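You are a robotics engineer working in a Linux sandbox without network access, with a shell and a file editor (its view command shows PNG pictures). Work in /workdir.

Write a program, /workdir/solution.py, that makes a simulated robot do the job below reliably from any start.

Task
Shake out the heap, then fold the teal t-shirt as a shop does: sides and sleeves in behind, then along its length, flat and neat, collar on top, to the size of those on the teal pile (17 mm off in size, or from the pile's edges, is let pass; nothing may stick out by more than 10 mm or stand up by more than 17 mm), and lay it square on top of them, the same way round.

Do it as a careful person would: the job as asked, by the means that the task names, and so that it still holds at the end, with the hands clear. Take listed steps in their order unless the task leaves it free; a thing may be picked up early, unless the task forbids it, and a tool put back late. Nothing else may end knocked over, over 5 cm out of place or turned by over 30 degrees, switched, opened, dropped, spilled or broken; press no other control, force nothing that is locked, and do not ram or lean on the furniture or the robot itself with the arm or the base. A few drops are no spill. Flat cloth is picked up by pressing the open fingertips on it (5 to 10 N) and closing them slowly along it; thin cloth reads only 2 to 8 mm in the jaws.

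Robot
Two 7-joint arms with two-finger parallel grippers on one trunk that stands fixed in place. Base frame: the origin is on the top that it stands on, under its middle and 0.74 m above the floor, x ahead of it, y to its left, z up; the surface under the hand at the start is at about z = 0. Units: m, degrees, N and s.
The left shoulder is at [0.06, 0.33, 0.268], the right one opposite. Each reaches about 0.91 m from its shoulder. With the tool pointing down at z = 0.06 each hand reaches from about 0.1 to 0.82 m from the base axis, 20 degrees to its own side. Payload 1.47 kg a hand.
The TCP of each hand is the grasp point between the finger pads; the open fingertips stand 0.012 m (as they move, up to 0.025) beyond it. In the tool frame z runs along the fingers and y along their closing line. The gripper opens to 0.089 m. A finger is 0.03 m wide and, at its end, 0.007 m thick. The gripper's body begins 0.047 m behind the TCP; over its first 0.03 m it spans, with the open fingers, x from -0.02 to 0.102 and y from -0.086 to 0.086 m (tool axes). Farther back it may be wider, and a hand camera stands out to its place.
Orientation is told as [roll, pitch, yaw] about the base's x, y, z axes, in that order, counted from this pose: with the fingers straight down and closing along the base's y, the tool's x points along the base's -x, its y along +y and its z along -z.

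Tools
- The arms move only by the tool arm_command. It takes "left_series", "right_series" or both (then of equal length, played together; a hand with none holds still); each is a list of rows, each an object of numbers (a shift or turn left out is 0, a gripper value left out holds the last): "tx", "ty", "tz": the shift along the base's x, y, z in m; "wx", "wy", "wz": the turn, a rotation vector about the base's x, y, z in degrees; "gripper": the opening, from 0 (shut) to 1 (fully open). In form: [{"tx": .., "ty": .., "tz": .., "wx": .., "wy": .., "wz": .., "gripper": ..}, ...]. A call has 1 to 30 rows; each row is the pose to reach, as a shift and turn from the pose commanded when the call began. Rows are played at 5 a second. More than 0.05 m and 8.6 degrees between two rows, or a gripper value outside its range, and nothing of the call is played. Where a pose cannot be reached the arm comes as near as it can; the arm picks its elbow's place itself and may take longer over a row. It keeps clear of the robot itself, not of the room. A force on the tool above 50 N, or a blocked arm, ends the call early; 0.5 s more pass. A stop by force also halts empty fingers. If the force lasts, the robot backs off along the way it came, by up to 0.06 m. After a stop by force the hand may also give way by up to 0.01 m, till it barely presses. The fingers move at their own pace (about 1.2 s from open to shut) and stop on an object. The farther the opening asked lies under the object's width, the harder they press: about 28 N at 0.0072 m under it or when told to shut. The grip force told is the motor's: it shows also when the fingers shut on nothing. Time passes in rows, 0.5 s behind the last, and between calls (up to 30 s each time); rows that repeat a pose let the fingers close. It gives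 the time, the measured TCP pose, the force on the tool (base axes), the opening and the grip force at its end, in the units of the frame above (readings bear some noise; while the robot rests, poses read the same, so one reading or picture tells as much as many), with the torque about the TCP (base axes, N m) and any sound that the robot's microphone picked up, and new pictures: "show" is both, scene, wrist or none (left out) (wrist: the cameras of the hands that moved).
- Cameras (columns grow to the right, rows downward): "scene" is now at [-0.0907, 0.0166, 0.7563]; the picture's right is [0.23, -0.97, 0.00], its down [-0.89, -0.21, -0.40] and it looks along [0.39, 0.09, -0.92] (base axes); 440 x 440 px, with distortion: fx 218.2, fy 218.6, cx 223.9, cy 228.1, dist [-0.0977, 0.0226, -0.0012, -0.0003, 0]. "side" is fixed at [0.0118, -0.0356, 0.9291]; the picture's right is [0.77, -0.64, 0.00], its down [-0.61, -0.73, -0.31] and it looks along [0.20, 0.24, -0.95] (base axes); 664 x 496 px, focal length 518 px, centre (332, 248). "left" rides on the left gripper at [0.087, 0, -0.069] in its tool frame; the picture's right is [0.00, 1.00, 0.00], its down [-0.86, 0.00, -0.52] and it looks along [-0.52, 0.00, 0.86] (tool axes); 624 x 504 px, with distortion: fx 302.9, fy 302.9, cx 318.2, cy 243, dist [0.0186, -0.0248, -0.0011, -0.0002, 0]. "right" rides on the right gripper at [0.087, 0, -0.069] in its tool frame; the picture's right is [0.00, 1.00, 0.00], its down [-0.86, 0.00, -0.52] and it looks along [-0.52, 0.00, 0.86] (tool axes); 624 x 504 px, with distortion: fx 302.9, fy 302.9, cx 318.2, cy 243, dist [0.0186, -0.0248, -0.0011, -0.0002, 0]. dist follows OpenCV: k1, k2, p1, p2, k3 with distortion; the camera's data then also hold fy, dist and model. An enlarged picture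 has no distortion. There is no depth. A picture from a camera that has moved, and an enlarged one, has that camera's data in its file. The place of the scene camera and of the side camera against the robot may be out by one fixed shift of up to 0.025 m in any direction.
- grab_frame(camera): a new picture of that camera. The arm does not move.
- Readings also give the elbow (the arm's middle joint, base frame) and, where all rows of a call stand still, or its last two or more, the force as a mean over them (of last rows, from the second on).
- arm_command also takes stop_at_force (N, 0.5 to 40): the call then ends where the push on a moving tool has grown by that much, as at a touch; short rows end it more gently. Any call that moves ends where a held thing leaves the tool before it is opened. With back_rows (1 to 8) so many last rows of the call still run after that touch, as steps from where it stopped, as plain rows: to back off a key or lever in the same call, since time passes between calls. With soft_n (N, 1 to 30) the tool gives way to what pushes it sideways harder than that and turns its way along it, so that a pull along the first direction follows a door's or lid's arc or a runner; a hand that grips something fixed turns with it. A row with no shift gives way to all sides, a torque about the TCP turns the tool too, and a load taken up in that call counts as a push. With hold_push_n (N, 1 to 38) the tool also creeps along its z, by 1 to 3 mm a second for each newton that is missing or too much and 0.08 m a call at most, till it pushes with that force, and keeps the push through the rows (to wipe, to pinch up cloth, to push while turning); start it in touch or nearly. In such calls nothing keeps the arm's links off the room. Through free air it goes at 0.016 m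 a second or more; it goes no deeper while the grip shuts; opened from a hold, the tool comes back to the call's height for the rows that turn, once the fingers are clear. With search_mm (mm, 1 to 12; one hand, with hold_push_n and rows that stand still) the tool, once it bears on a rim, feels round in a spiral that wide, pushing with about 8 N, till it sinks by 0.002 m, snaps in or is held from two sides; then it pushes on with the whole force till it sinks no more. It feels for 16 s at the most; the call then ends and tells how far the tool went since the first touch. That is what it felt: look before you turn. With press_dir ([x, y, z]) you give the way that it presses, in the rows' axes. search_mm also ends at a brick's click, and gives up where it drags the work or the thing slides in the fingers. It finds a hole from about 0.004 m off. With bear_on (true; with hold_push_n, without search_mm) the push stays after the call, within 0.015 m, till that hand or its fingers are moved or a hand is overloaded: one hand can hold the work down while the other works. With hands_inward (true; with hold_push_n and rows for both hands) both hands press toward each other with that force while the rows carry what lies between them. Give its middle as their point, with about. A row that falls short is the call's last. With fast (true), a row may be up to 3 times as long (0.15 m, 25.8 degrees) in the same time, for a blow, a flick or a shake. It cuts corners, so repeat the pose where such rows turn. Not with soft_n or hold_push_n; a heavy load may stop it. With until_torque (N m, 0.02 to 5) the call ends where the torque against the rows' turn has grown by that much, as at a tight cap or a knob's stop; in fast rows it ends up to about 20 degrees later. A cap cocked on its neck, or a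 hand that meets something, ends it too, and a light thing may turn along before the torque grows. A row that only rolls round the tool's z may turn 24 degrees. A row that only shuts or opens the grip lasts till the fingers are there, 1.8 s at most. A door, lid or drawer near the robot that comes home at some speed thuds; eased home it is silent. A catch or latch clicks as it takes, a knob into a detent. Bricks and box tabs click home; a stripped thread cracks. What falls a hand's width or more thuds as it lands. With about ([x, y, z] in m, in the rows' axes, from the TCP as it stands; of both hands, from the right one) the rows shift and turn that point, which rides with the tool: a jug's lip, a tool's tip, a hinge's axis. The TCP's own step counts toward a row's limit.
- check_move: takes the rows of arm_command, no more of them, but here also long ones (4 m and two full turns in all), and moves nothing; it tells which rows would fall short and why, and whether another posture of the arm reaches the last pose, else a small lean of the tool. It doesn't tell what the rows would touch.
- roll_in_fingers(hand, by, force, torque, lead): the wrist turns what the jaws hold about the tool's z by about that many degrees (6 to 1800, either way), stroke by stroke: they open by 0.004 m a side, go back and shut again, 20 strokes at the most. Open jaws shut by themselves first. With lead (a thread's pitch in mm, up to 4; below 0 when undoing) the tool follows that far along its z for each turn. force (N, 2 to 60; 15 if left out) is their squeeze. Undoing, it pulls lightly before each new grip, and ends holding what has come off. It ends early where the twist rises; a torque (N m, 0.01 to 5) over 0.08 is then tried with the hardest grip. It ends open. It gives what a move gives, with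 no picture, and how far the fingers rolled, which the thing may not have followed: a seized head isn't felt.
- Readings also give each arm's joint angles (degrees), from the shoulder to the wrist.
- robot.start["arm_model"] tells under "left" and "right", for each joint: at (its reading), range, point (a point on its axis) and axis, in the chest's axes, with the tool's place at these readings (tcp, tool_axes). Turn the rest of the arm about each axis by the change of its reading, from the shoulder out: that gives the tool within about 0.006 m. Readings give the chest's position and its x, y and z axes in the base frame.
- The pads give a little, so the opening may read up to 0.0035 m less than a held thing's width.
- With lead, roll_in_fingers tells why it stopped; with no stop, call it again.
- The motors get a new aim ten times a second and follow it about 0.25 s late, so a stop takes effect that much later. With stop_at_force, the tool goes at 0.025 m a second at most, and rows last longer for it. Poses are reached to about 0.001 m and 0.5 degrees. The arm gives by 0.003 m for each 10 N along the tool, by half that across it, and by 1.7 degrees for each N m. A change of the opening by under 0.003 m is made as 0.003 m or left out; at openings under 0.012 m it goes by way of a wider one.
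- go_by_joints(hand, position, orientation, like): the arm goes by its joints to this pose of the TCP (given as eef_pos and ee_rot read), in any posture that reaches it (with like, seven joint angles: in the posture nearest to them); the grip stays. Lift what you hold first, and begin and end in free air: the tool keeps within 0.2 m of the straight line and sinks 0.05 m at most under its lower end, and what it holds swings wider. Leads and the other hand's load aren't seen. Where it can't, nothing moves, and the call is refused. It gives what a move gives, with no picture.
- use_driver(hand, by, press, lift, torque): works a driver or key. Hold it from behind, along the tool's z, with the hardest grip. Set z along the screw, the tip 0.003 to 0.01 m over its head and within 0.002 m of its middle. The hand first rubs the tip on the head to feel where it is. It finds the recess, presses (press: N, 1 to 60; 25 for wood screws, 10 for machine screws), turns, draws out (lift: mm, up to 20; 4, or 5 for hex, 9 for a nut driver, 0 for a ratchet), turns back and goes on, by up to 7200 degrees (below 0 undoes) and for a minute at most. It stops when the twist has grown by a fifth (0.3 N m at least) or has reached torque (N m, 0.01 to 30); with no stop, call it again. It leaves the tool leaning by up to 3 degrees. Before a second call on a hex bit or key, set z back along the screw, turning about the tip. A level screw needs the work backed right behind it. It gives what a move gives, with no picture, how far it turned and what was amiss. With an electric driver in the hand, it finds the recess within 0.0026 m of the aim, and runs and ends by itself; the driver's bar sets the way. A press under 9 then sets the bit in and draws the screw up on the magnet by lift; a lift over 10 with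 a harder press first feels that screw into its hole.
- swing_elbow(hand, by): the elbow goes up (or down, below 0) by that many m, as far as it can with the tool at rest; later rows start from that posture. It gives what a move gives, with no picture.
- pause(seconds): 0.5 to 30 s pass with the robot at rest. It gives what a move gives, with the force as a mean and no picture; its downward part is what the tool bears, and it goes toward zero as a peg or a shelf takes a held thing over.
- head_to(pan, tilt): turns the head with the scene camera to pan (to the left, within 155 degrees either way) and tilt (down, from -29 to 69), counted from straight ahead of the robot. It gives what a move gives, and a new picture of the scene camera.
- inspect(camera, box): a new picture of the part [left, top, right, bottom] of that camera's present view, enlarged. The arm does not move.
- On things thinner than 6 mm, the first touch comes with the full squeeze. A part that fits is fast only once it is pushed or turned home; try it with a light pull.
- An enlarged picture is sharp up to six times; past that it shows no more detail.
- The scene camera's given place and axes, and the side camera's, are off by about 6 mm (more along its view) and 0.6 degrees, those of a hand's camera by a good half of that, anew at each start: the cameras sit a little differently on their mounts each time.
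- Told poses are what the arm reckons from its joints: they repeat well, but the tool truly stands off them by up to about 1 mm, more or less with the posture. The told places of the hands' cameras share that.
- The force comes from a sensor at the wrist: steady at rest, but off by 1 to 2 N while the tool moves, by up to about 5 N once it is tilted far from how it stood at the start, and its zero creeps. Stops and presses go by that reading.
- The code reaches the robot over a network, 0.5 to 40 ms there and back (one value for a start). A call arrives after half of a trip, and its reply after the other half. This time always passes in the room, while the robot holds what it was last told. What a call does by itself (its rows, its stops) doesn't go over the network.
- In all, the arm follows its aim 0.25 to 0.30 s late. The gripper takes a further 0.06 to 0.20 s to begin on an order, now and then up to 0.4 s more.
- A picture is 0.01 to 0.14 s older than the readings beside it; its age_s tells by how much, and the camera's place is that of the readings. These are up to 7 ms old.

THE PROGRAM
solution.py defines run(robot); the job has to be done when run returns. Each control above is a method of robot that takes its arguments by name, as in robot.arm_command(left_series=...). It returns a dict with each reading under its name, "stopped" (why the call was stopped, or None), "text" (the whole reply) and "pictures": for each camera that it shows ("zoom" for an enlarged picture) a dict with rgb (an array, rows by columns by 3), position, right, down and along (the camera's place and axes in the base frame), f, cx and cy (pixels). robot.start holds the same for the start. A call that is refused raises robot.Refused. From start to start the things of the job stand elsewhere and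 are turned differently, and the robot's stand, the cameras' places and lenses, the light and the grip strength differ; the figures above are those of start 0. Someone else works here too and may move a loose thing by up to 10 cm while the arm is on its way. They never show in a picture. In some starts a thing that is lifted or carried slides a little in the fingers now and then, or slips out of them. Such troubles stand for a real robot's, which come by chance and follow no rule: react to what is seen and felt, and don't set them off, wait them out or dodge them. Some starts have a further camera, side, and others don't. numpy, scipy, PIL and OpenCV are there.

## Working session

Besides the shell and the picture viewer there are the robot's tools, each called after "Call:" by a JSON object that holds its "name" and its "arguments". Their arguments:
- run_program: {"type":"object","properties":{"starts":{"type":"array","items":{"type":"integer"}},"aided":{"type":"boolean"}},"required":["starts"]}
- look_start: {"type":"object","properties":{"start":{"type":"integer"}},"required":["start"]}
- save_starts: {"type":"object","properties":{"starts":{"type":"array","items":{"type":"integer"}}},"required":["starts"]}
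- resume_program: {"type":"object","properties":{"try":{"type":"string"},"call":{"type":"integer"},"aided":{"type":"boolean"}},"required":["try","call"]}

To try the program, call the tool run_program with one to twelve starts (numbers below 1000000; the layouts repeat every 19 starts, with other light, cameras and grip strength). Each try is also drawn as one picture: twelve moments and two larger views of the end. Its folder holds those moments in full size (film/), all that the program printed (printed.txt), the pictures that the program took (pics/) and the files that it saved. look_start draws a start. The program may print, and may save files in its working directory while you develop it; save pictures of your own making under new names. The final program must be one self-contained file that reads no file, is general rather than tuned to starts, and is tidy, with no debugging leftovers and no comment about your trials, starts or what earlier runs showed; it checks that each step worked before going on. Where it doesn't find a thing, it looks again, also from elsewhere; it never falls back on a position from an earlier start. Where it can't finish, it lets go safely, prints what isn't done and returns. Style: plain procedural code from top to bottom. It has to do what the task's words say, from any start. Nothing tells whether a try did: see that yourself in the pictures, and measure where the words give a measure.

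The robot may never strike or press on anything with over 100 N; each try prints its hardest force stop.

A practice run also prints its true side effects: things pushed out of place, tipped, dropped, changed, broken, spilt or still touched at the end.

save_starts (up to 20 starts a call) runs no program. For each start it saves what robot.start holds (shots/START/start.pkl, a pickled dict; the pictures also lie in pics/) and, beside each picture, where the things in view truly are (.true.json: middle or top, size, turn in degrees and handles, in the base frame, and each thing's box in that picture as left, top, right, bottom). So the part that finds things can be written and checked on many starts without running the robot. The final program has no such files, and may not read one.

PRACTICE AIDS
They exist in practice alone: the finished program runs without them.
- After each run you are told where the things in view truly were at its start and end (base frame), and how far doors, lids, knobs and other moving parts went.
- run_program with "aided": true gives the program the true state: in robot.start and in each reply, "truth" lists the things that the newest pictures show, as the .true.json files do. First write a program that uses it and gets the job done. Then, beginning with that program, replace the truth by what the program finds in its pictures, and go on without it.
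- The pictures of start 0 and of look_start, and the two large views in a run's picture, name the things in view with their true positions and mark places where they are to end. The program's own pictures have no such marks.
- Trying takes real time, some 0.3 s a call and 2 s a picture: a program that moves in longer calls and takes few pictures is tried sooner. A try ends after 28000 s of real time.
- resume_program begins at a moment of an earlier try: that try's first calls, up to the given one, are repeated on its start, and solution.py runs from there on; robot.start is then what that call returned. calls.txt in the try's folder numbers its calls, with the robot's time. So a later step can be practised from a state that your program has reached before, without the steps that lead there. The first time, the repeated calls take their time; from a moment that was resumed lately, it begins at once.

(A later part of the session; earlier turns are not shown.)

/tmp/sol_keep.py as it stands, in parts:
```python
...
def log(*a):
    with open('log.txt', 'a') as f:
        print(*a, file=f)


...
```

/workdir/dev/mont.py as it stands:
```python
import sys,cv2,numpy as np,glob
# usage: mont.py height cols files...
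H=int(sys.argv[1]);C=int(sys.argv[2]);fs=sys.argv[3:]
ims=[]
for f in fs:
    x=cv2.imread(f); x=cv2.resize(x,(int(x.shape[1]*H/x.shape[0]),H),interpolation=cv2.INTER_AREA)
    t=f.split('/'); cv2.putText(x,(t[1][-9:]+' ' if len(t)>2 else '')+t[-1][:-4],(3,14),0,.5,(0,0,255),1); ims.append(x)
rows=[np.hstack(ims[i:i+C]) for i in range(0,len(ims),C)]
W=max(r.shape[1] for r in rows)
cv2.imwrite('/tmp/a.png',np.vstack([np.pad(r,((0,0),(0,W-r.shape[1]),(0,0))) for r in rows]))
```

View /tmp/a.png

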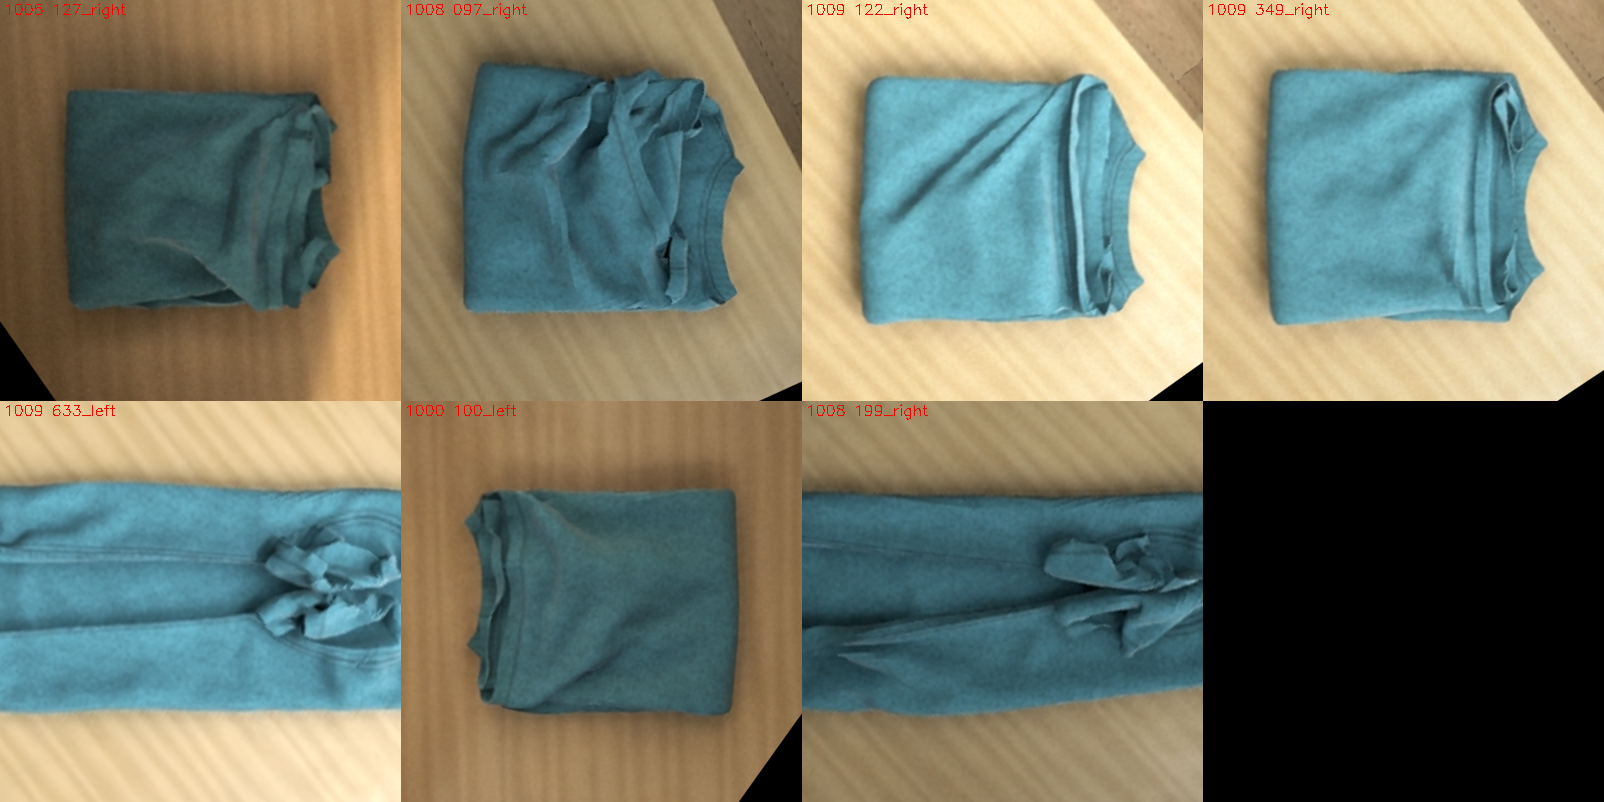

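```bash
cd /workdir; python3 - <<'EOF'
import glob,re
for r in ('048','049'):
  for d in sorted(glob.glob(f'runs/{r}_*')):
    k=int(d.split('start')[1]); L=open(d+'/log.txt').read().split('\n')
    for i,l in enumerate(L):
        if l.startswith('packet'):
            g=[x for x in L[:i] if x.startswith('gauged') or x.startswith('pile')][-1]
            lo=[x for x in L[i:] if x.startswith('laid: over')]
            print(r,k,'B' if k%19 in(1,2,4,7,8) else 'A',l[7:19],'pile',re.search("'length.*?'width': [.0-9]+",g).group(0),lo[0][10:42] if lo else '')
EOF
for f in fold_first_side fold_second_side fold_side; do awk "/^def $f\\(/{p=1;print;next} /^def |^[A-Z#]/{p=0} p" solution.py; done; sed -n 1380,1395p solution.py
```

```text
048 162 A 0.227 0.185  pile 'length': 0.23, 'width': 0.189  [0.005 0.001 0.005 0.001] top 0
048 164 A 0.226 0.177  pile 'length': 0.23, 'width': 0.187  [-0.002  0.017 -0.007  0.007] t
048 165 A 0.219 0.185  pile 'length': 0.228, 'width': 0.185  [-0.     0.008  0.007  0.006] t
048 166 A 0.218 0.181  pile 'length': 0.229, 'width': 0.187  [ 0.005  0.003  0.002 -0.001] t
048 169 A 0.22 0.186 f pile 'length': 0.227, 'width': 0.185  [ 0.005 -0.004  0.001  0.002] t
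048 170 A 0.218 0.195  pile 'length': 0.229, 'width': 0.189  [0.003 0.006 0.016 0.   ] top 0
048 171 A 0.221 0.186  pile 'length': 0.23, 'width': 0.189  [-0.001  0.007  0.002  0.008] t
048 172 B 0.227 0.189  pile 'length': 0.23, 'width': 0.187  [0.003 0.002 0.01  0.   ] top 0
048 175 B 0.228 0.192  pile 'length': 0.227, 'width': 0.184  [-0.001  0.012  0.018  0.003] t
048 176 A 0.216 0.183  pile 'length': 0.226, 'width': 0.189  [-0.     0.004  0.011 -0.001] t
048 177 A 0.223 0.184  pile 'length': 0.229, 'width': 0.189  [0.005 0.003 0.004 0.01 ] top 0
048 178 B 0.217 0.178  pile 'length': 0.228, 'width': 0.185  [ 0.002  0.01  -0.002  0.001] t
048 178 B 0.218 0.184  pile 'length': 0.228, 'width': 0.185  [ 0.002  0.01  -0.002  0.001] t
049 180 A 0.217 0.184  pile 'length': 0.233, 'width': 0.186  [0.002 0.008 0.003 0.001] top 0
049 182 A 0.21 0.182 f pile 'length': 0.228, 'width': 0.189  [ 0.001  0.006  0.009 -0.001] t
049 183 A 0.224 0.186  pile 'length': 0.231, 'width': 0.187  [ 0.002  0.014 -0.002  0.005] t
049 184 A 0.22 0.188 f pile 'length': 0.234, 'width': 0.189  [0.001 0.011 0.004 0.001] top 0
049 186 A 0.223 0.18 f pile 'length': 0.232, 'width': 0.187  [-0.     0.009  0.     0.009] t
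049 187 A 0.224 0.183  pile 'length': 0.236, 'width': 0.189  [0.007 0.01  0.002 0.004] top 0
049 188 A 0.211 0.175  pile 'length': 0.228, 'width': 0.185  [-0.012 -0.002  0.007  0.008] t
049 191 B 0.213 0.191  pile 'length': 0.229, 'width': 0.185  [ 0.013  0.008  0.003 -0.011] t
049 192 B 0.217 0.181  pile 'length': 0.23, 'width': 0.186  [-0.     0.003 -0.003  0.003] t
049 193 A 0.215 0.182  pile 'length': 0.227, 'width': 0.19  [-0.003  0.008  0.024  0.005] t
049 194 B 0.222 0.186  pile 'length': 0.23, 'width': 0.186  [0.001 0.007 0.007 0.003] top 0
049 198 B 0.214 0.195  pile 'length': 0.228, 'width': 0.185  [ 0.003  0.006  0.001 -0.006] t
049 198 B 0.211 0.178  pile 'length': 0.228, 'width': 0.185  [ 0.003  0.006  0.001 -0.006] t
def fold_first_side(robot):
    """Folds one side, at half the pile's width from the middle."""
    fold_side(robot, left_of(S['e']), (S['pile']['width'] - NARROWER) / 2)


def fold_second_side(robot):
    """Folds the other side, at the pile's width from where the first fold has come to lie."""
    _, o = see_shirt(robot, z=0.006)
    m, e = S['hem'], S['e']
    widths = S['pile']['width'] - NARROWER
    folded = np.array([np.mean([extent(o, m + s * e, left_of(e)) for s in places]) for places in ((0.02, 0.04), (0.26, 0.3, 0.34))])
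    fold_side(robot, -left_of(e), widths / 2 + 0.0025 - 0.6 * np.clip(folded - widths / 2, -0.02, 0.02))


def fold_side(robot, out, lines):
    """Folds a side onto the back, on a line that lies so far out from the middle at the hem and at the sleeve."""
    m, e = S['hem'], S['e']
    def over(s, t, z, onward=0.0):
        crease = np.interp(s, (0.03, 0.32), lines + SIDE_BEND)
        return m + s * e + t * out, m + (s + onward) * e + (2 * crease - t) * out, e, z
    for _ in range(4):
        _, o = see_shirt(robot, z=0.006)
        s, t = (o - m) @ e, (o - m) @ out
        if t.max() < lines[1] + 0.035:
            return
        whole = min(extent(o, m + k * e, out, 0.015) for k in (0.03, 0.3)) > lines.max() + 0.035
        near = norm(o - o[np.argmax(t - 0.3 * np.abs(s - 0.32) * whole)]) < 0.02
        sleeve = s[near].mean(), t[near].mean() - 0.004
        if whole:
            corner = 0.02 - extent(o, m + (t[s < 0.05].max() - 0.025) * out, -e)
            both = [over(*sleeve, 0.018), over(corner, extent(o, m + corner * e, out) - 0.006, 0.008)]
        if not (whole and turn_over(robot, both, spins=CORNER_SPINS, **SIDE_FOLD)):
            if not turn_over(robot, [over(*sleeve, 0.012, 0.28 * (sleeve[1] - lines[1]) * whole)], **SIDE_FOLD):
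                raise Spoilt('a side is out of reach')
    raise Spoilt('a side stays out')


    S['likely'] = [e]


# ---------------------------------------------------------------- folding
SIDE_FOLD = dict(gap=0.03, rise=0.8, wipe=(0.016, 0.008))
LENGTH_FOLD = dict(gap=0.036, rise=0.6, wipe=(0.018, 0.002), scoop=6, least=0.0026)
# At the hem and at the sleeve: half the cloth that the bend of a side fold takes up, and by how much the folded shirt is made narrower than the pile.
SIDE_BEND = np.array([0.011, 0.008])
NARROWER = np.array([0.012, 0.004])
LENGTH_BEND = 0.045       # cloth that the bend of the fold across the shirt takes up
SHORTER = 0.008       # the folded shirt grows longer as it is carried and patted flat


def arc(fold, count, rise, scoop):
    """Stances that take an edge over. At first the fingers lean toward the way they go, by scoop."""
    p, q, along, z = fold
```

```bash
cd /workdir; for k in 1005 1007 1009; do echo == $k; grep -v -E "^[0-9]+ [0-9.]+ s [a-z_]+$" runs/052_start$k/calls.txt | head -20 | cut -c1-220; done; for f in play spread lay_by_hem; do awk "/^def $f\\(/{p=1;print;next} /^def |^[A-Z#]/{p=0} p" solution.py; done; grep -n "an arm was stopped" solution.py
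```

```text
== 1005
== 1007
== 1009
def play(robot, rows, gaps, **options):
    """Plays rows of stances (hand -> array) with their openings (hand -> list)."""
    count, k = len(next(iter(rows.values()))), 0
    while k < count:
        size = 30 if 'fast' in options else mind_elbows(robot, {h: V[k:k + 30] for h, V in rows.items()})
        part = {h: V[k:k + size] for h, V in rows.items()}
        series = {}
        for h, V in part.items():
            p0, R0 = tool_pose(S['aim'][h])
            p, R = tool_pose(V)
            steps = np.c_[p - p0, Rot.from_matrix(R @ R0.T).as_rotvec(degrees=True)]
            series[h + '_series'] = [dict(zip(('tx', 'ty', 'tz', 'wx', 'wy', 'wz'), map(float, s))) for s in steps]
            for row, gap in zip(series[h + '_series'], gaps[h][k:]):
                if gap is not None:
                    row['gripper'] = min(float(gap) / FULL, 1.0)
        reply = take_reading(robot.arm_command(**series, **options))
        if reply['stopped'] or 'out of reach' in reply['text']:
            take_reading(reply, rows)
            if 'left the tool' not in str(reply['stopped']):
                raise Halt('an arm was stopped')
            k += int(sum(norm(V[:, :3] - S['aim'][h][:3]) + np.abs(wrap(V[:, 3] - S['aim'][h][3])) / 200 for h, V in part.items()).argmin())
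            for h, V in rows.items():
                S['aim'][h][3] = V[k, 3] + wrap(S['aim'][h][3] - V[k, 3])
            raise Slip([dict({h: V[i] for h, V in rows.items()}, gap=next(iter(gaps.values()))[i]) for i in range(k, count)])
        for h, V in part.items():
            S['aim'][h] = np.array(V[-1])
        k += size


def spread(robot):
    """Holds the shirt up by its sleeves, shakes it and lays it face down."""
    take_heap(robot)
    half, cams = hold_up(robot)
    wrong_side = S.pop('face up', False) or half > 0.175 and front_shows(robot) != (S['sign'] < 0)
    if wrong_side and change_hands(robot, half):
        half, cams = hold_up(robot)
    centre, e = S['place']
    cams = [cam + wrap(angle(S['sign'] * e) - angle(shaking_place()[1])) for cam in cams]
    past_slips(robot, *holding([(centre + s * e, height) for s, height in BY_SLEEVES], S['sign'] * e, half, cams), step=0.049)
    grip(robot, HANDS, 0.03)
    S['shirt'], S['seen'], S['e'] = footprint(centre + 0.04 * e, e) + np.outer(FOOTPRINT[:, 1] * (FOOTPRINT[:, 0] > 0) * 0.2, left_of(e)), None, e
    S['likely'] = [-e]


def lay_by_hem(robot):
    """Lifts the shirt by the corners of its hem, so that the collar falls open, and lays it out."""
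    _, o = see_shirt(robot)
    (centre, e), sign = S['place'], S['sign']
    misfit, corners, inward = hem_of(o, e)
    if misfit > 0.07 or area(o) < 0.045:
        raise Spoilt('the hem does not lie open')
    corners, across = corners[::sign], sign * left_of(inward)
    spots = [corner + 0.014 * inward - side * 0.02 * across for corner, side in zip(corners, (1, -1))]
    room, ways = share_out([np.array([[*q, 0.002, angle(across), 0, 0]]) for q in spots], orders=[HANDS], spins=[(0.0, 15.0, -15.0)] * 2)
    if room > 0 and inward @ e > 0.87 and misfit < 0.045:
        pinch(robot, {h: V[0] for h, V in ways.items()}, {h: inward for h in HANDS}, 0.026, push=5.5)
        half, cams = norm(spots[0] - spots[1]) / 2 + 0.008, [S['aim'][h][3] for h in HANDS]
        legs, marks, turn = [{h: raised(V, 0.03) for h, V in S['aim'].items()}], BY_HEM, angle(e) - angle(inward)
    elif pinch_ends(robot, [end_of(o, corner, np.mean(corners, 0) + 0.15 * inward) for corner in corners]):
        half, cams = hold_up(robot)
        legs, marks, turn = [], BY_HEM[2:], angle(sign * e) - angle(shaking_place()[1])
    else:
        raise Spoilt('the hem is out of reach')
    glide(robot, *legs, *holding([(centre + s * e, z) for s, z in marks], sign * e, half, np.add(cams, wrap(turn))), step=0.049)
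    clear = {h: V - np.r_[0.015 * e, 0, 0, 0, 0] for h, V in S['aim'].items()}
    glide(robot, dict(S['aim'], gap=0.02, rows=3), dict(clear, rows=2), {h: raised(V, 0.05) for h, V in clear.items()})
    S['shirt'], S['seen'], S['e'] = footprint(centre, e), None, e
    S['likely'] = [e]


319:        raise Halt('an arm was stopped')
401:                raise Halt('an arm was stopped')
```

```bash
cd /workdir; R=runs/052_start1009/pics; python3 dev/mont.py 250 6 $R/{122_right,128_left,143_left,149_left,163_right,175_left,181_left,198_left,212_right,214_right,222_left,239_right,244_right,261_right,272_right,281_left,293_right,306_left,349_right,354_left,369_left,385_left,389_left,395_left,413_right,425_right,433_left,449_left,461_right,468_left,486_left,499_right,507_left,522_right,538_right,546_left}.png
```

```text
(no output)
```

View /tmp/a.png

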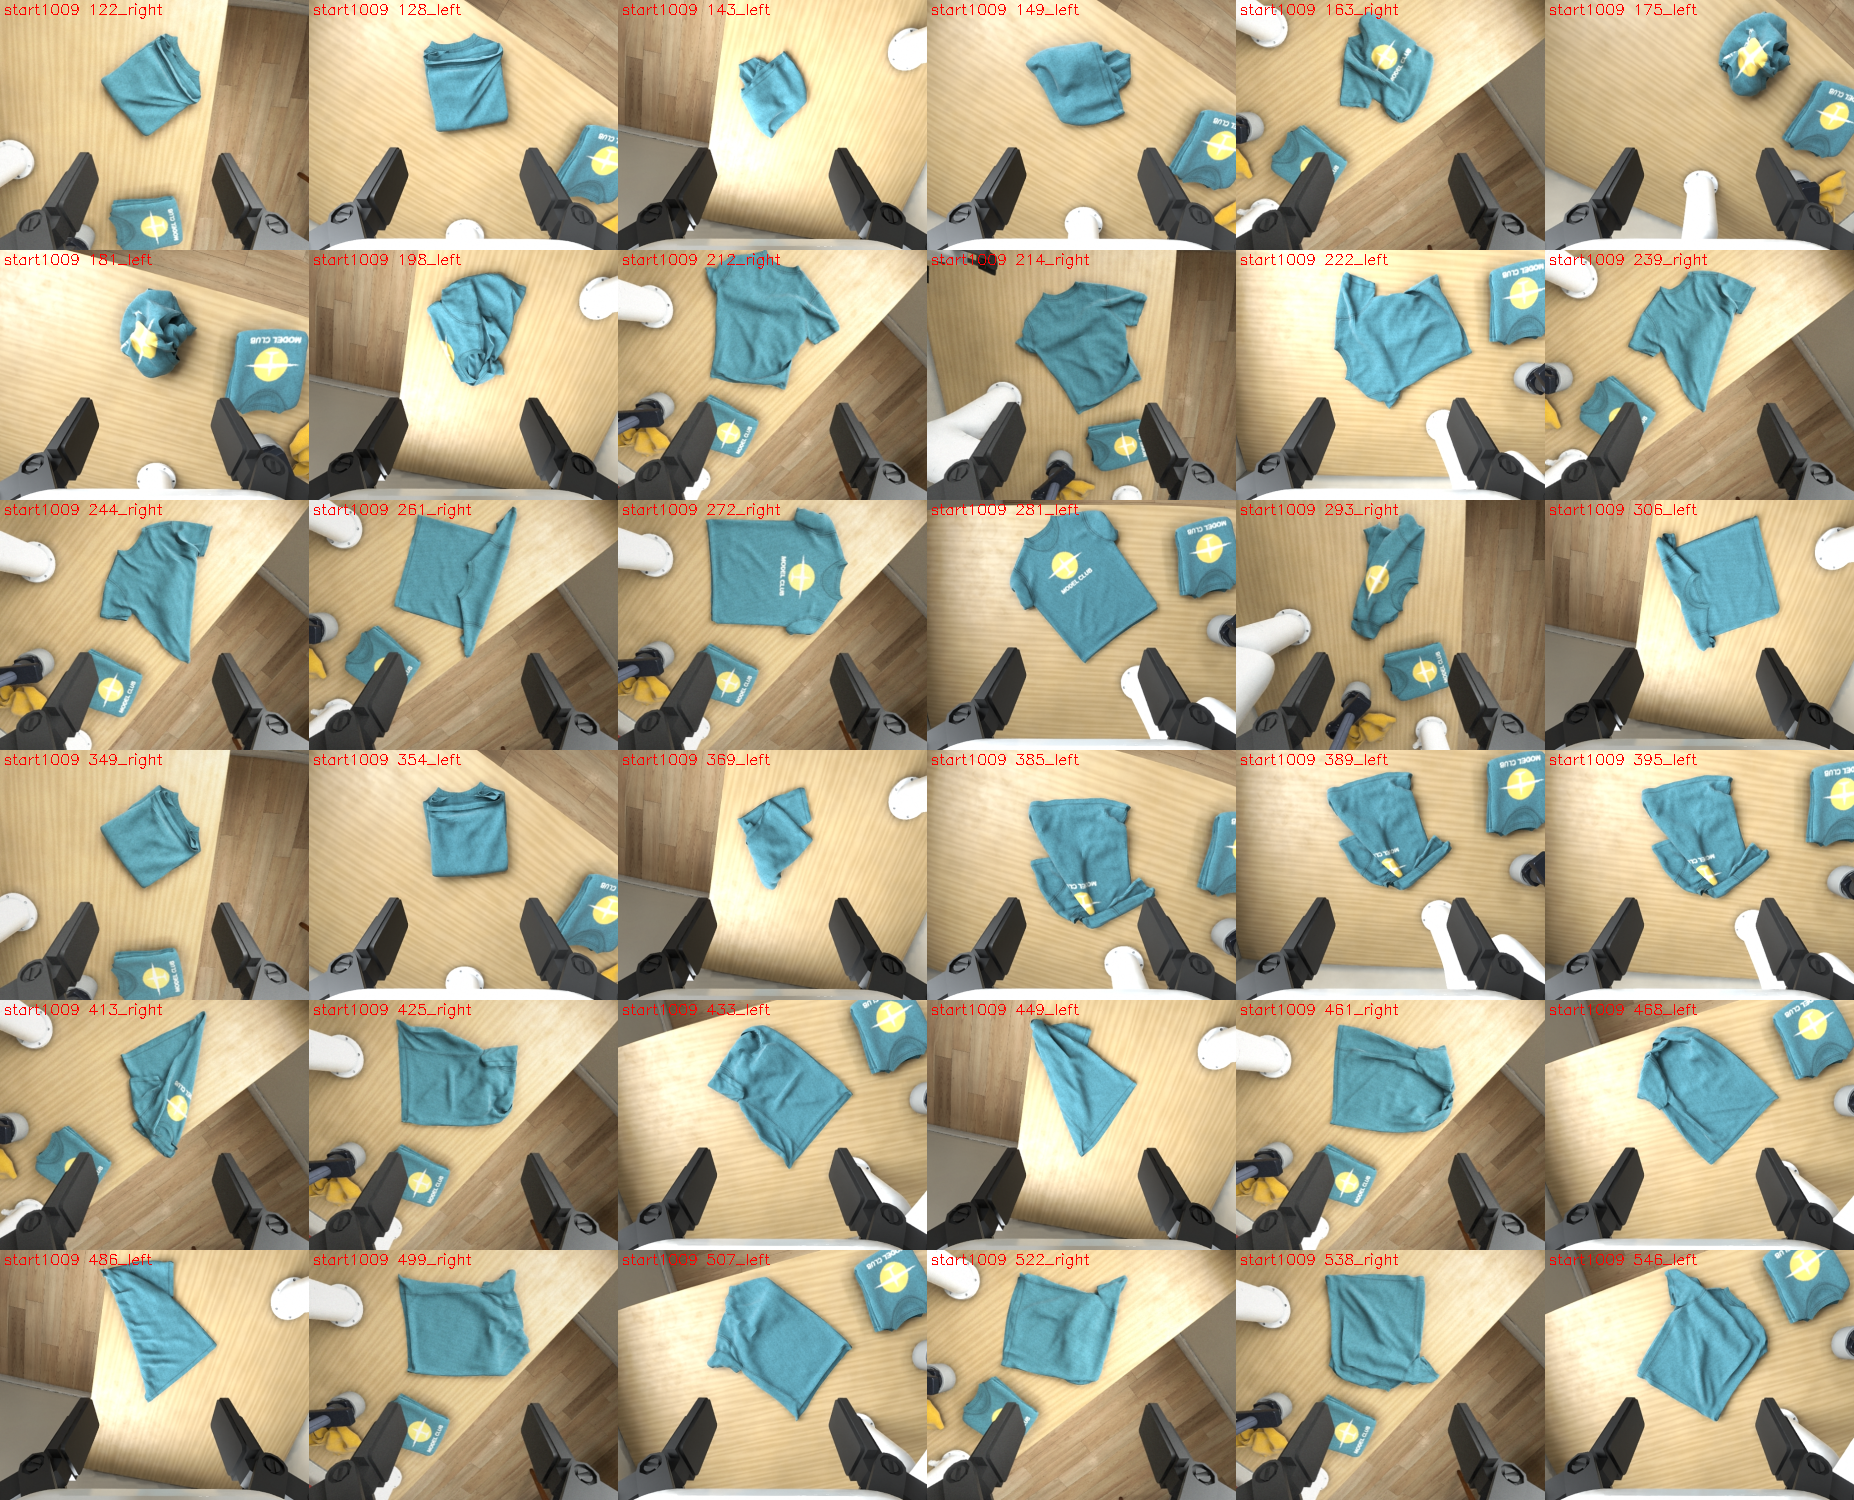

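```bash
cd /workdir; cmp solution.py final_052.py && echo same
```

```text
same
```

Call:
{"name": "run_program", "arguments": {"starts": [1012,1013,1014,1015,1016,1017,1018,1022,1026,1030], "aided": false}}

```text
start 1012: the program ran to its end; ended at 318 s after 141 calls; force stops 0; side effects: none; picture: runs/053_start1012/film.png
truly, at the start (base frame, m): teal t-shirt middle [0.169, 0.057, 0.032], its own corners (two of the hem, then the upper outer ends) [[0.165, 0.136, 0.001], [0.174, 0.064, 0.001], [0.071, 0.008, 0.001], [0.246, 0.112, 0.001]], the middle of its top edge [0.147, -0.027, 0.005], 20% lying open
truly, at the end (base frame, m): teal t-shirt middle [0.044, 0.512, 0.055], its own corners (two of the hem, then the upper outer ends) [[0.124, 0.575, 0.044], [0.099, 0.455, 0.043], [0.061, 0.449, 0.06], [0.064, 0.545, 0.052]], the middle of its top edge [0.167, 0.486, 0.043], 29% lying open; duster middle [0.281, 0.764, 0.018], its own corners [[0.374, 0.816, 0.005], [0.371, 0.729, 0.01], [0.189, 0.758, 0.001], [0.242, 0.85, 0.001]], 25% lying open; folded teal t-shirt middle [0.058, 0.505, 0.031], turned -101.0 degrees; folded teal t-shirt middle [0.064, 0.501, 0.01], turned -102.0 degrees

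start 1013: the program ran to its end; ended at 377 s after 174 calls; force stops 0; side effects: none; picture: runs/053_start1013/film.png
truly, at the start (base frame, m): teal t-shirt middle [0.169, 0.057, 0.032], its own corners (two of the hem, then the upper outer ends) [[0.165, 0.136, 0.001], [0.174, 0.064, 0.001], [0.071, 0.008, 0.001], [0.246, 0.112, 0.001]], the middle of its top edge [0.147, -0.027, 0.005], 20% lying open
truly, at the end (base frame, m): teal t-shirt middle [0.082, 0.549, 0.054], its own corners (two of the hem, then the upper outer ends) [[0.16, 0.588, 0.043], [0.153, 0.508, 0.044], [0.128, 0.525, 0.05], [0.086, 0.574, 0.053]], the middle of its top edge [0.206, 0.525, 0.043], 29% lying open; duster middle [0.281, 0.764, 0.018], its own corners [[0.374, 0.816, 0.005], [0.371, 0.729, 0.01], [0.189, 0.758, 0.001], [0.242, 0.85, 0.001]], 25% lying open; folded teal t-shirt middle [0.096, 0.544, 0.031], turned -100.0 degrees; folded teal t-shirt middle [0.101, 0.541, 0.01], turned -101.0 degrees

start 1014: the program ran to its end; ended at 221 s after 109 calls; force stops 0; side effects: none; picture: runs/053_start1014/film.png
truly, at the start (base frame, m): teal t-shirt middle [0.485, 0.274, 0.032], its own corners (two of the hem, then the upper outer ends) [[0.538, 0.333, 0.001], [0.493, 0.276, 0.001], [0.381, 0.309, 0.001], [0.578, 0.259, 0.001]], the middle of its top edge [0.41, 0.231, 0.005], 20% lying open; folded teal t-shirt middle [0.219, -0.092, 0.031], turned 65.0 degrees; folded teal t-shirt middle [0.206, -0.093, 0.01], turned 62.0 degrees
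truly, at the end (base frame, m): teal t-shirt middle [0.231, -0.097, 0.053], its own corners (two of the hem, then the upper outer ends) [[0.125, -0.114, 0.047], [0.177, -0.033, 0.046], [0.247, -0.041, 0.052], [0.202, -0.123, 0.049]], the middle of its top edge [0.123, -0.038, 0.043], 29% lying open; folded teal t-shirt middle [0.219, -0.092, 0.031], turned 65.0 degrees; folded teal t-shirt middle [0.206, -0.093, 0.01], turned 62.0 degrees

start 1015: the program ran to its end; ended at 572 s after 251 calls; force stops 0; side effects: none; picture: runs/053_start1015/film.png
truly, at the start (base frame, m): teal t-shirt middle [0.485, 0.274, 0.032], its own corners (two of the hem, then the upper outer ends) [[0.538, 0.333, 0.001], [0.493, 0.276, 0.001], [0.381, 0.309, 0.001], [0.578, 0.259, 0.001]], the middle of its top edge [0.41, 0.231, 0.005], 20% lying open; folded teal t-shirt middle [0.258, -0.039, 0.031], turned 30.0 degrees; folded teal t-shirt middle [0.251, -0.032, 0.01], turned 27.0 degrees
truly, at the end (base frame, m): teal t-shirt middle [0.265, -0.049, 0.054], its own corners (two of the hem, then the upper outer ends) [[0.166, -0.011, 0.046], [0.269, 0.034, 0.048], [0.294, 0.009, 0.055], [0.212, -0.053, 0.056]], the middle of its top edge [0.214, 0.062, 0.043], 28% lying open; folded teal t-shirt middle [0.258, -0.039, 0.031], turned 30.0 degrees; folded teal t-shirt middle [0.251, -0.032, 0.01], turned 27.0 degrees
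fetch_pile: the folded shirt is not square or not of the pile's size
check_open: the shirt does not lie open

start 1016: the program ran to its end; ended at 357 s after 153 calls; force stops 0; side effects: none; picture: runs/053_start1016/film.png
truly, at the start (base frame, m): teal t-shirt middle [0.169, 0.057, 0.032], its own corners (two of the hem, then the upper outer ends) [[0.165, 0.136, 0.001], [0.174, 0.064, 0.001], [0.071, 0.008, 0.001], [0.246, 0.112, 0.001]], the middle of its top edge [0.147, -0.027, 0.005], 20% lying open
truly, at the end (base frame, m): teal t-shirt middle [0.144, 0.542, 0.053], its own corners (two of the hem, then the upper outer ends) [[0.186, 0.645, 0.043], [0.207, 0.521, 0.043], [0.232, 0.497, 0.049], [0.185, 0.546, 0.048]], the middle of its top edge [0.261, 0.587, 0.043], 30% lying open; folded teal t-shirt middle [0.158, 0.547, 0.031], turned -71.0 degrees; folded teal t-shirt middle [0.164, 0.554, 0.01], turned -74.0 degrees; duster middle [0.281, 0.764, 0.018], its own corners [[0.374, 0.816, 0.005], [0.371, 0.729, 0.01], [0.189, 0.758, 0.001], [0.242, 0.85, 0.001]], 25% lying open

start 1017: the program ran to its end; ended at 381 s after 169 calls; force stops 0; side effects: none; picture: runs/053_start1017/film.png
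truly, at the start (base frame, m): teal t-shirt middle [0.151, 0.063, 0.032], its own corners (two of the hem, then the upper outer ends) [[0.155, -0.016, 0.001], [0.146, 0.056, 0.001], [0.249, 0.112, 0.001], [0.074, 0.008, 0.001]], the middle of its top edge [0.173, 0.147, 0.005], 20% lying open; folded teal t-shirt middle [0.139, 0.527, 0.031], turned -96.0 degrees
truly, at the end (base frame, m): teal t-shirt middle [0.125, 0.509, 0.053], its own corners (two of the hem, then the upper outer ends) [[0.216, 0.586, 0.046], [0.2, 0.467, 0.044], [0.143, 0.525, 0.062], [0.188, 0.585, 0.054]], the middle of its top edge [0.247, 0.493, 0.043], 30% lying open; folded teal t-shirt middle [0.138, 0.507, 0.031], turned -93.0 degrees; folded teal t-shirt middle [0.143, 0.508, 0.01], turned -94.0 degrees; duster middle [0.281, 0.764, 0.018], its own corners [[0.374, 0.816, 0.005], [0.371, 0.729, 0.01], [0.189, 0.758, 0.001], [0.242, 0.85, 0.001]], 25% lying open

start 1018: the program ran to its end; ended at 373 s after 159 calls; force stops 0; side effects: none; picture: runs/053_start1018/film.png
truly, at the start (base frame, m): teal t-shirt middle [0.169, 0.057, 0.032], its own corners (two of the hem, then the upper outer ends) [[0.165, 0.136, 0.001], [0.174, 0.064, 0.001], [0.071, 0.008, 0.001], [0.246, 0.112, 0.001]], the middle of its top edge [0.147, -0.027, 0.005], 20% lying open; folded teal t-shirt middle [0.098, 0.528, 0.031], turned -117.0 degrees; folded teal t-shirt middle [0.107, 0.532, 0.01], turned -120.0 degrees
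truly, at the end (base frame, m): teal t-shirt middle [0.087, 0.534, 0.054], its own corners (two of the hem, then the upper outer ends) [[0.214, 0.587, 0.042], [0.125, 0.447, 0.043], [0.089, 0.456, 0.058], [0.11, 0.537, 0.048]], the middle of its top edge [0.177, 0.459, 0.043], 30% lying open; folded teal t-shirt middle [0.102, 0.532, 0.031], turned -123.0 degrees; duster middle [0.281, 0.764, 0.018], its own corners [[0.374, 0.816, 0.005], [0.371, 0.729, 0.01], [0.189, 0.758, 0.001], [0.242, 0.85, 0.001]], 25% lying open; folded teal t-shirt middle [0.104, 0.536, 0.01], turned -124.0 degrees
carry: an arm was stopped

start 1022: the program ran to its end; ended at 344 s after 147 calls; force stops 0; side effects: none; picture: runs/053_start1022/film.png
truly, at the start (base frame, m): teal t-shirt middle [0.169, 0.057, 0.032], its own corners (two of the hem, then the upper outer ends) [[0.165, 0.136, 0.001], [0.174, 0.064, 0.001], [0.071, 0.008, 0.001], [0.246, 0.112, 0.001]], the middle of its top edge [0.147, -0.027, 0.005], 20% lying open; folded teal t-shirt middle [0.132, 0.504, 0.031], turned -84.0 degrees; folded teal t-shirt middle [0.144, 0.512, 0.01], turned -87.0 degrees
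truly, at the end (base frame, m): teal t-shirt middle [0.116, 0.5, 0.053], its own corners (two of the hem, then the upper outer ends) [[0.193, 0.575, 0.054], [0.152, 0.473, 0.05], [0.159, 0.444, 0.044], [0.13, 0.503, 0.053]], the middle of its top edge [0.249, 0.486, 0.037], 31% lying open; folded teal t-shirt middle [0.129, 0.504, 0.031], turned -92.0 degrees; folded teal t-shirt middle [0.137, 0.502, 0.01], turned -94.0 degrees; duster middle [0.281, 0.764, 0.018], its own corners [[0.375, 0.816, 0.005], [0.372, 0.729, 0.01], [0.19, 0.757, 0.001], [0.243, 0.85, 0.001]], 25% lying open

start 1026: the program ran to its end; ended at 308 s after 130 calls; force stops 0; side effects: none; picture: runs/053_start1026/film.png
truly, at the start (base frame, m): teal t-shirt middle [0.169, 0.057, 0.032], its own corners (two of the hem, then the upper outer ends) [[0.165, 0.136, 0.001], [0.174, 0.064, 0.001], [0.071, 0.008, 0.001], [0.246, 0.112, 0.001]], the middle of its top edge [0.147, -0.027, 0.005], 20% lying open; folded teal t-shirt middle [0.13, 0.545, 0.031], turned -105.0 degrees; folded teal t-shirt middle [0.139, 0.545, 0.01], turned -108.0 degrees
truly, at the end (base frame, m): teal t-shirt middle [0.115, 0.529, 0.053], its own corners (two of the hem, then the upper outer ends) [[0.22, 0.555, 0.048], [0.197, 0.453, 0.047], [0.156, 0.469, 0.053], [0.112, 0.539, 0.053]], the middle of its top edge [0.22, 0.483, 0.043], 27% lying open; folded teal t-shirt middle [0.127, 0.528, 0.031], turned -109.0 degrees; folded teal t-shirt middle [0.131, 0.531, 0.01], turned -111.0 degrees; duster middle [0.281, 0.764, 0.018], its own corners [[0.375, 0.816, 0.005], [0.372, 0.729, 0.01], [0.19, 0.757, 0.001], [0.243, 0.85, 0.001]], 25% lying open

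start 1030: the program ran to its end; ended at 761 s after 344 calls; force stops 0; side effects: none; picture: runs/053_start1030/film.png
truly, at the start (base frame, m): teal t-shirt middle [0.476, 0.292, 0.032], its own corners (two of the hem, then the upper outer ends) [[0.424, 0.232, 0.001], [0.468, 0.29, 0.001], [0.581, 0.257, 0.001], [0.383, 0.307, 0.001]], the middle of its top edge [0.551, 0.335, 0.005], 20% lying open; folded teal t-shirt middle [0.273, -0.025, 0.031], turned 55.0 degrees; folded teal t-shirt middle [0.257, -0.026, 0.01], turned 52.0 degrees
truly, at the end (base frame, m): teal t-shirt middle [0.284, -0.035, 0.054], its own corners (two of the hem, then the upper outer ends) [[0.191, -0.048, 0.047], [0.263, 0.056, 0.045], [0.234, 0.01, 0.057], [0.277, 0.016, 0.049]], the middle of its top edge [0.176, 0.037, 0.043], 31% lying open; folded teal t-shirt middle [0.273, -0.025, 0.031], turned 55.0 degrees; folded teal t-shirt middle [0.257, -0.026, 0.01], turned 52.0 degrees
fetch_pile: the folded shirt is not square or not of the pile's size
lay_by_hem: the cloth left a hand
check_open: the shirt does not lie open
lay_by_hem: the hem does not lie open
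lay_by_hem: the hem does not lie open
check_open: the shirt lies face up
```

```bash
cd /workdir; cat > /tmp/t53.json <<'EOF'
{"run":"053",
"1012":{"mid":[0.044,0.512],"neck":[0.167,0.486],"pile":[0.058,0.505,-101]},
"1013":{"mid":[0.082,0.549],"neck":[0.206,0.525],"pile":[0.096,0.544,-100]},
"1014":{"mid":[0.231,-0.097],"neck":[0.123,-0.038],"pile":[0.219,-0.092,65]},
"1015":{"mid":[0.265,-0.049],"neck":[0.214,0.062],"pile":[0.258,-0.039,30]},
"1016":{"mid":[0.144,0.542],"neck":[0.261,0.587],"pile":[0.158,0.547,-71]},
"1017":{"mid":[0.125,0.509],"neck":[0.247,0.493],"pile":[0.138,0.507,-93]},
"1018":{"mid":[0.087,0.534],"neck":[0.177,0.459],"pile":[0.102,0.532,-123]},
"1022":{"mid":[0.116,0.5],"neck":[0.249,0.486],"pile":[0.129,0.504,-92]},
"1026":{"mid":[0.115,0.529],"neck":[0.22,0.483],"pile":[0.127,0.528,-109]},
"1030":{"mid":[0.284,-0.035],"neck":[0.176,0.037],"pile":[0.273,-0.025,55]}}
EOF
python3 dev/e21.py /tmp/t53.json; cp /tmp/a.png /tmp/b.png; fs=""; for d in runs/053_*; do fs="$fs $(ls $d/pics/*.png | tail -1)"; done; python3 dev/mont.py 380 4 $fs
```

```text
1012 ncc 0.96 mid [-15.   4.] neck [111.   2.] disc [-10.   1.] turn 3 outline-edge [ 7.  9. -3. -3.] top-edge [ 3.  4. -8. -8.] z med/max [64. 70.]
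1013 ncc 0.97 mid [-15.   2.] neck [112.   0.] disc [-12.  -2.] turn 4 outline-edge [ 8.  2. -3.  5.] top-edge [ 3. -2. -7.  0.] z med/max [62. 69.]
1014 ncc 1.00 mid [-13.  -1.] neck [110.  -8.] disc [-8. -4.] turn -1 outline-edge [-0.  1.  2.  1.] top-edge [-4. -2. -2. -3.] z med/max [62. 69.]
1015 ncc 1.00 mid [-12.  -1.] neck [109. -12.] disc [-6. -7.] turn -1 outline-edge [ 1. -3. -2.  1.] top-edge [-3. -7. -6. -3.] z med/max [62. 71.]
1016 ncc 0.99 mid [-15.  -0.] neck [110.   4.] disc [-6. -0.] turn 7 outline-edge [ 5.  7. -1.  2.] top-edge [ 3.  5. -4. -1.] z med/max [66. 75.]
1017 ncc 0.96 mid [-13.   1.] neck [110.  -8.] disc [-9. -8.] turn -0 outline-edge [4. 2. 3. 1.] top-edge [-0. -3. -1. -4.] z med/max [63. 72.]
1018 ncc 0.97 mid [-14.  -6.] neck [103. -20.] disc [-15. -15.] turn 1 outline-edge [ 4.  4.  7. -7.] top-edge [ -1.  -0.   2. -11.] z med/max [62. 71.]
1022 ncc 0.97 mid [-13.  -4.] neck [121. -14.] disc [ 1. -4.] turn -1 outline-edge [9. 4. 3. 4.] top-edge [ 5. -1. -1. -1.] z med/max [61. 71.]
1026 ncc 0.95 mid [-12.  -3.] neck [103. -12.] disc [-20.  -9.] turn 1 outline-edge [ 4. -5.  3. -8.] top-edge [ -0. -10.  -2. -13.] z med/max [63. 70.]
1030 ncc 0.99 mid [-15.   2.] neck [115.   5.] disc [-5.  1.] turn 1 outline-edge [5. 7. 2. 0.] top-edge [ 1.  3. -3. -4.] z med/max [64. 73.]
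```

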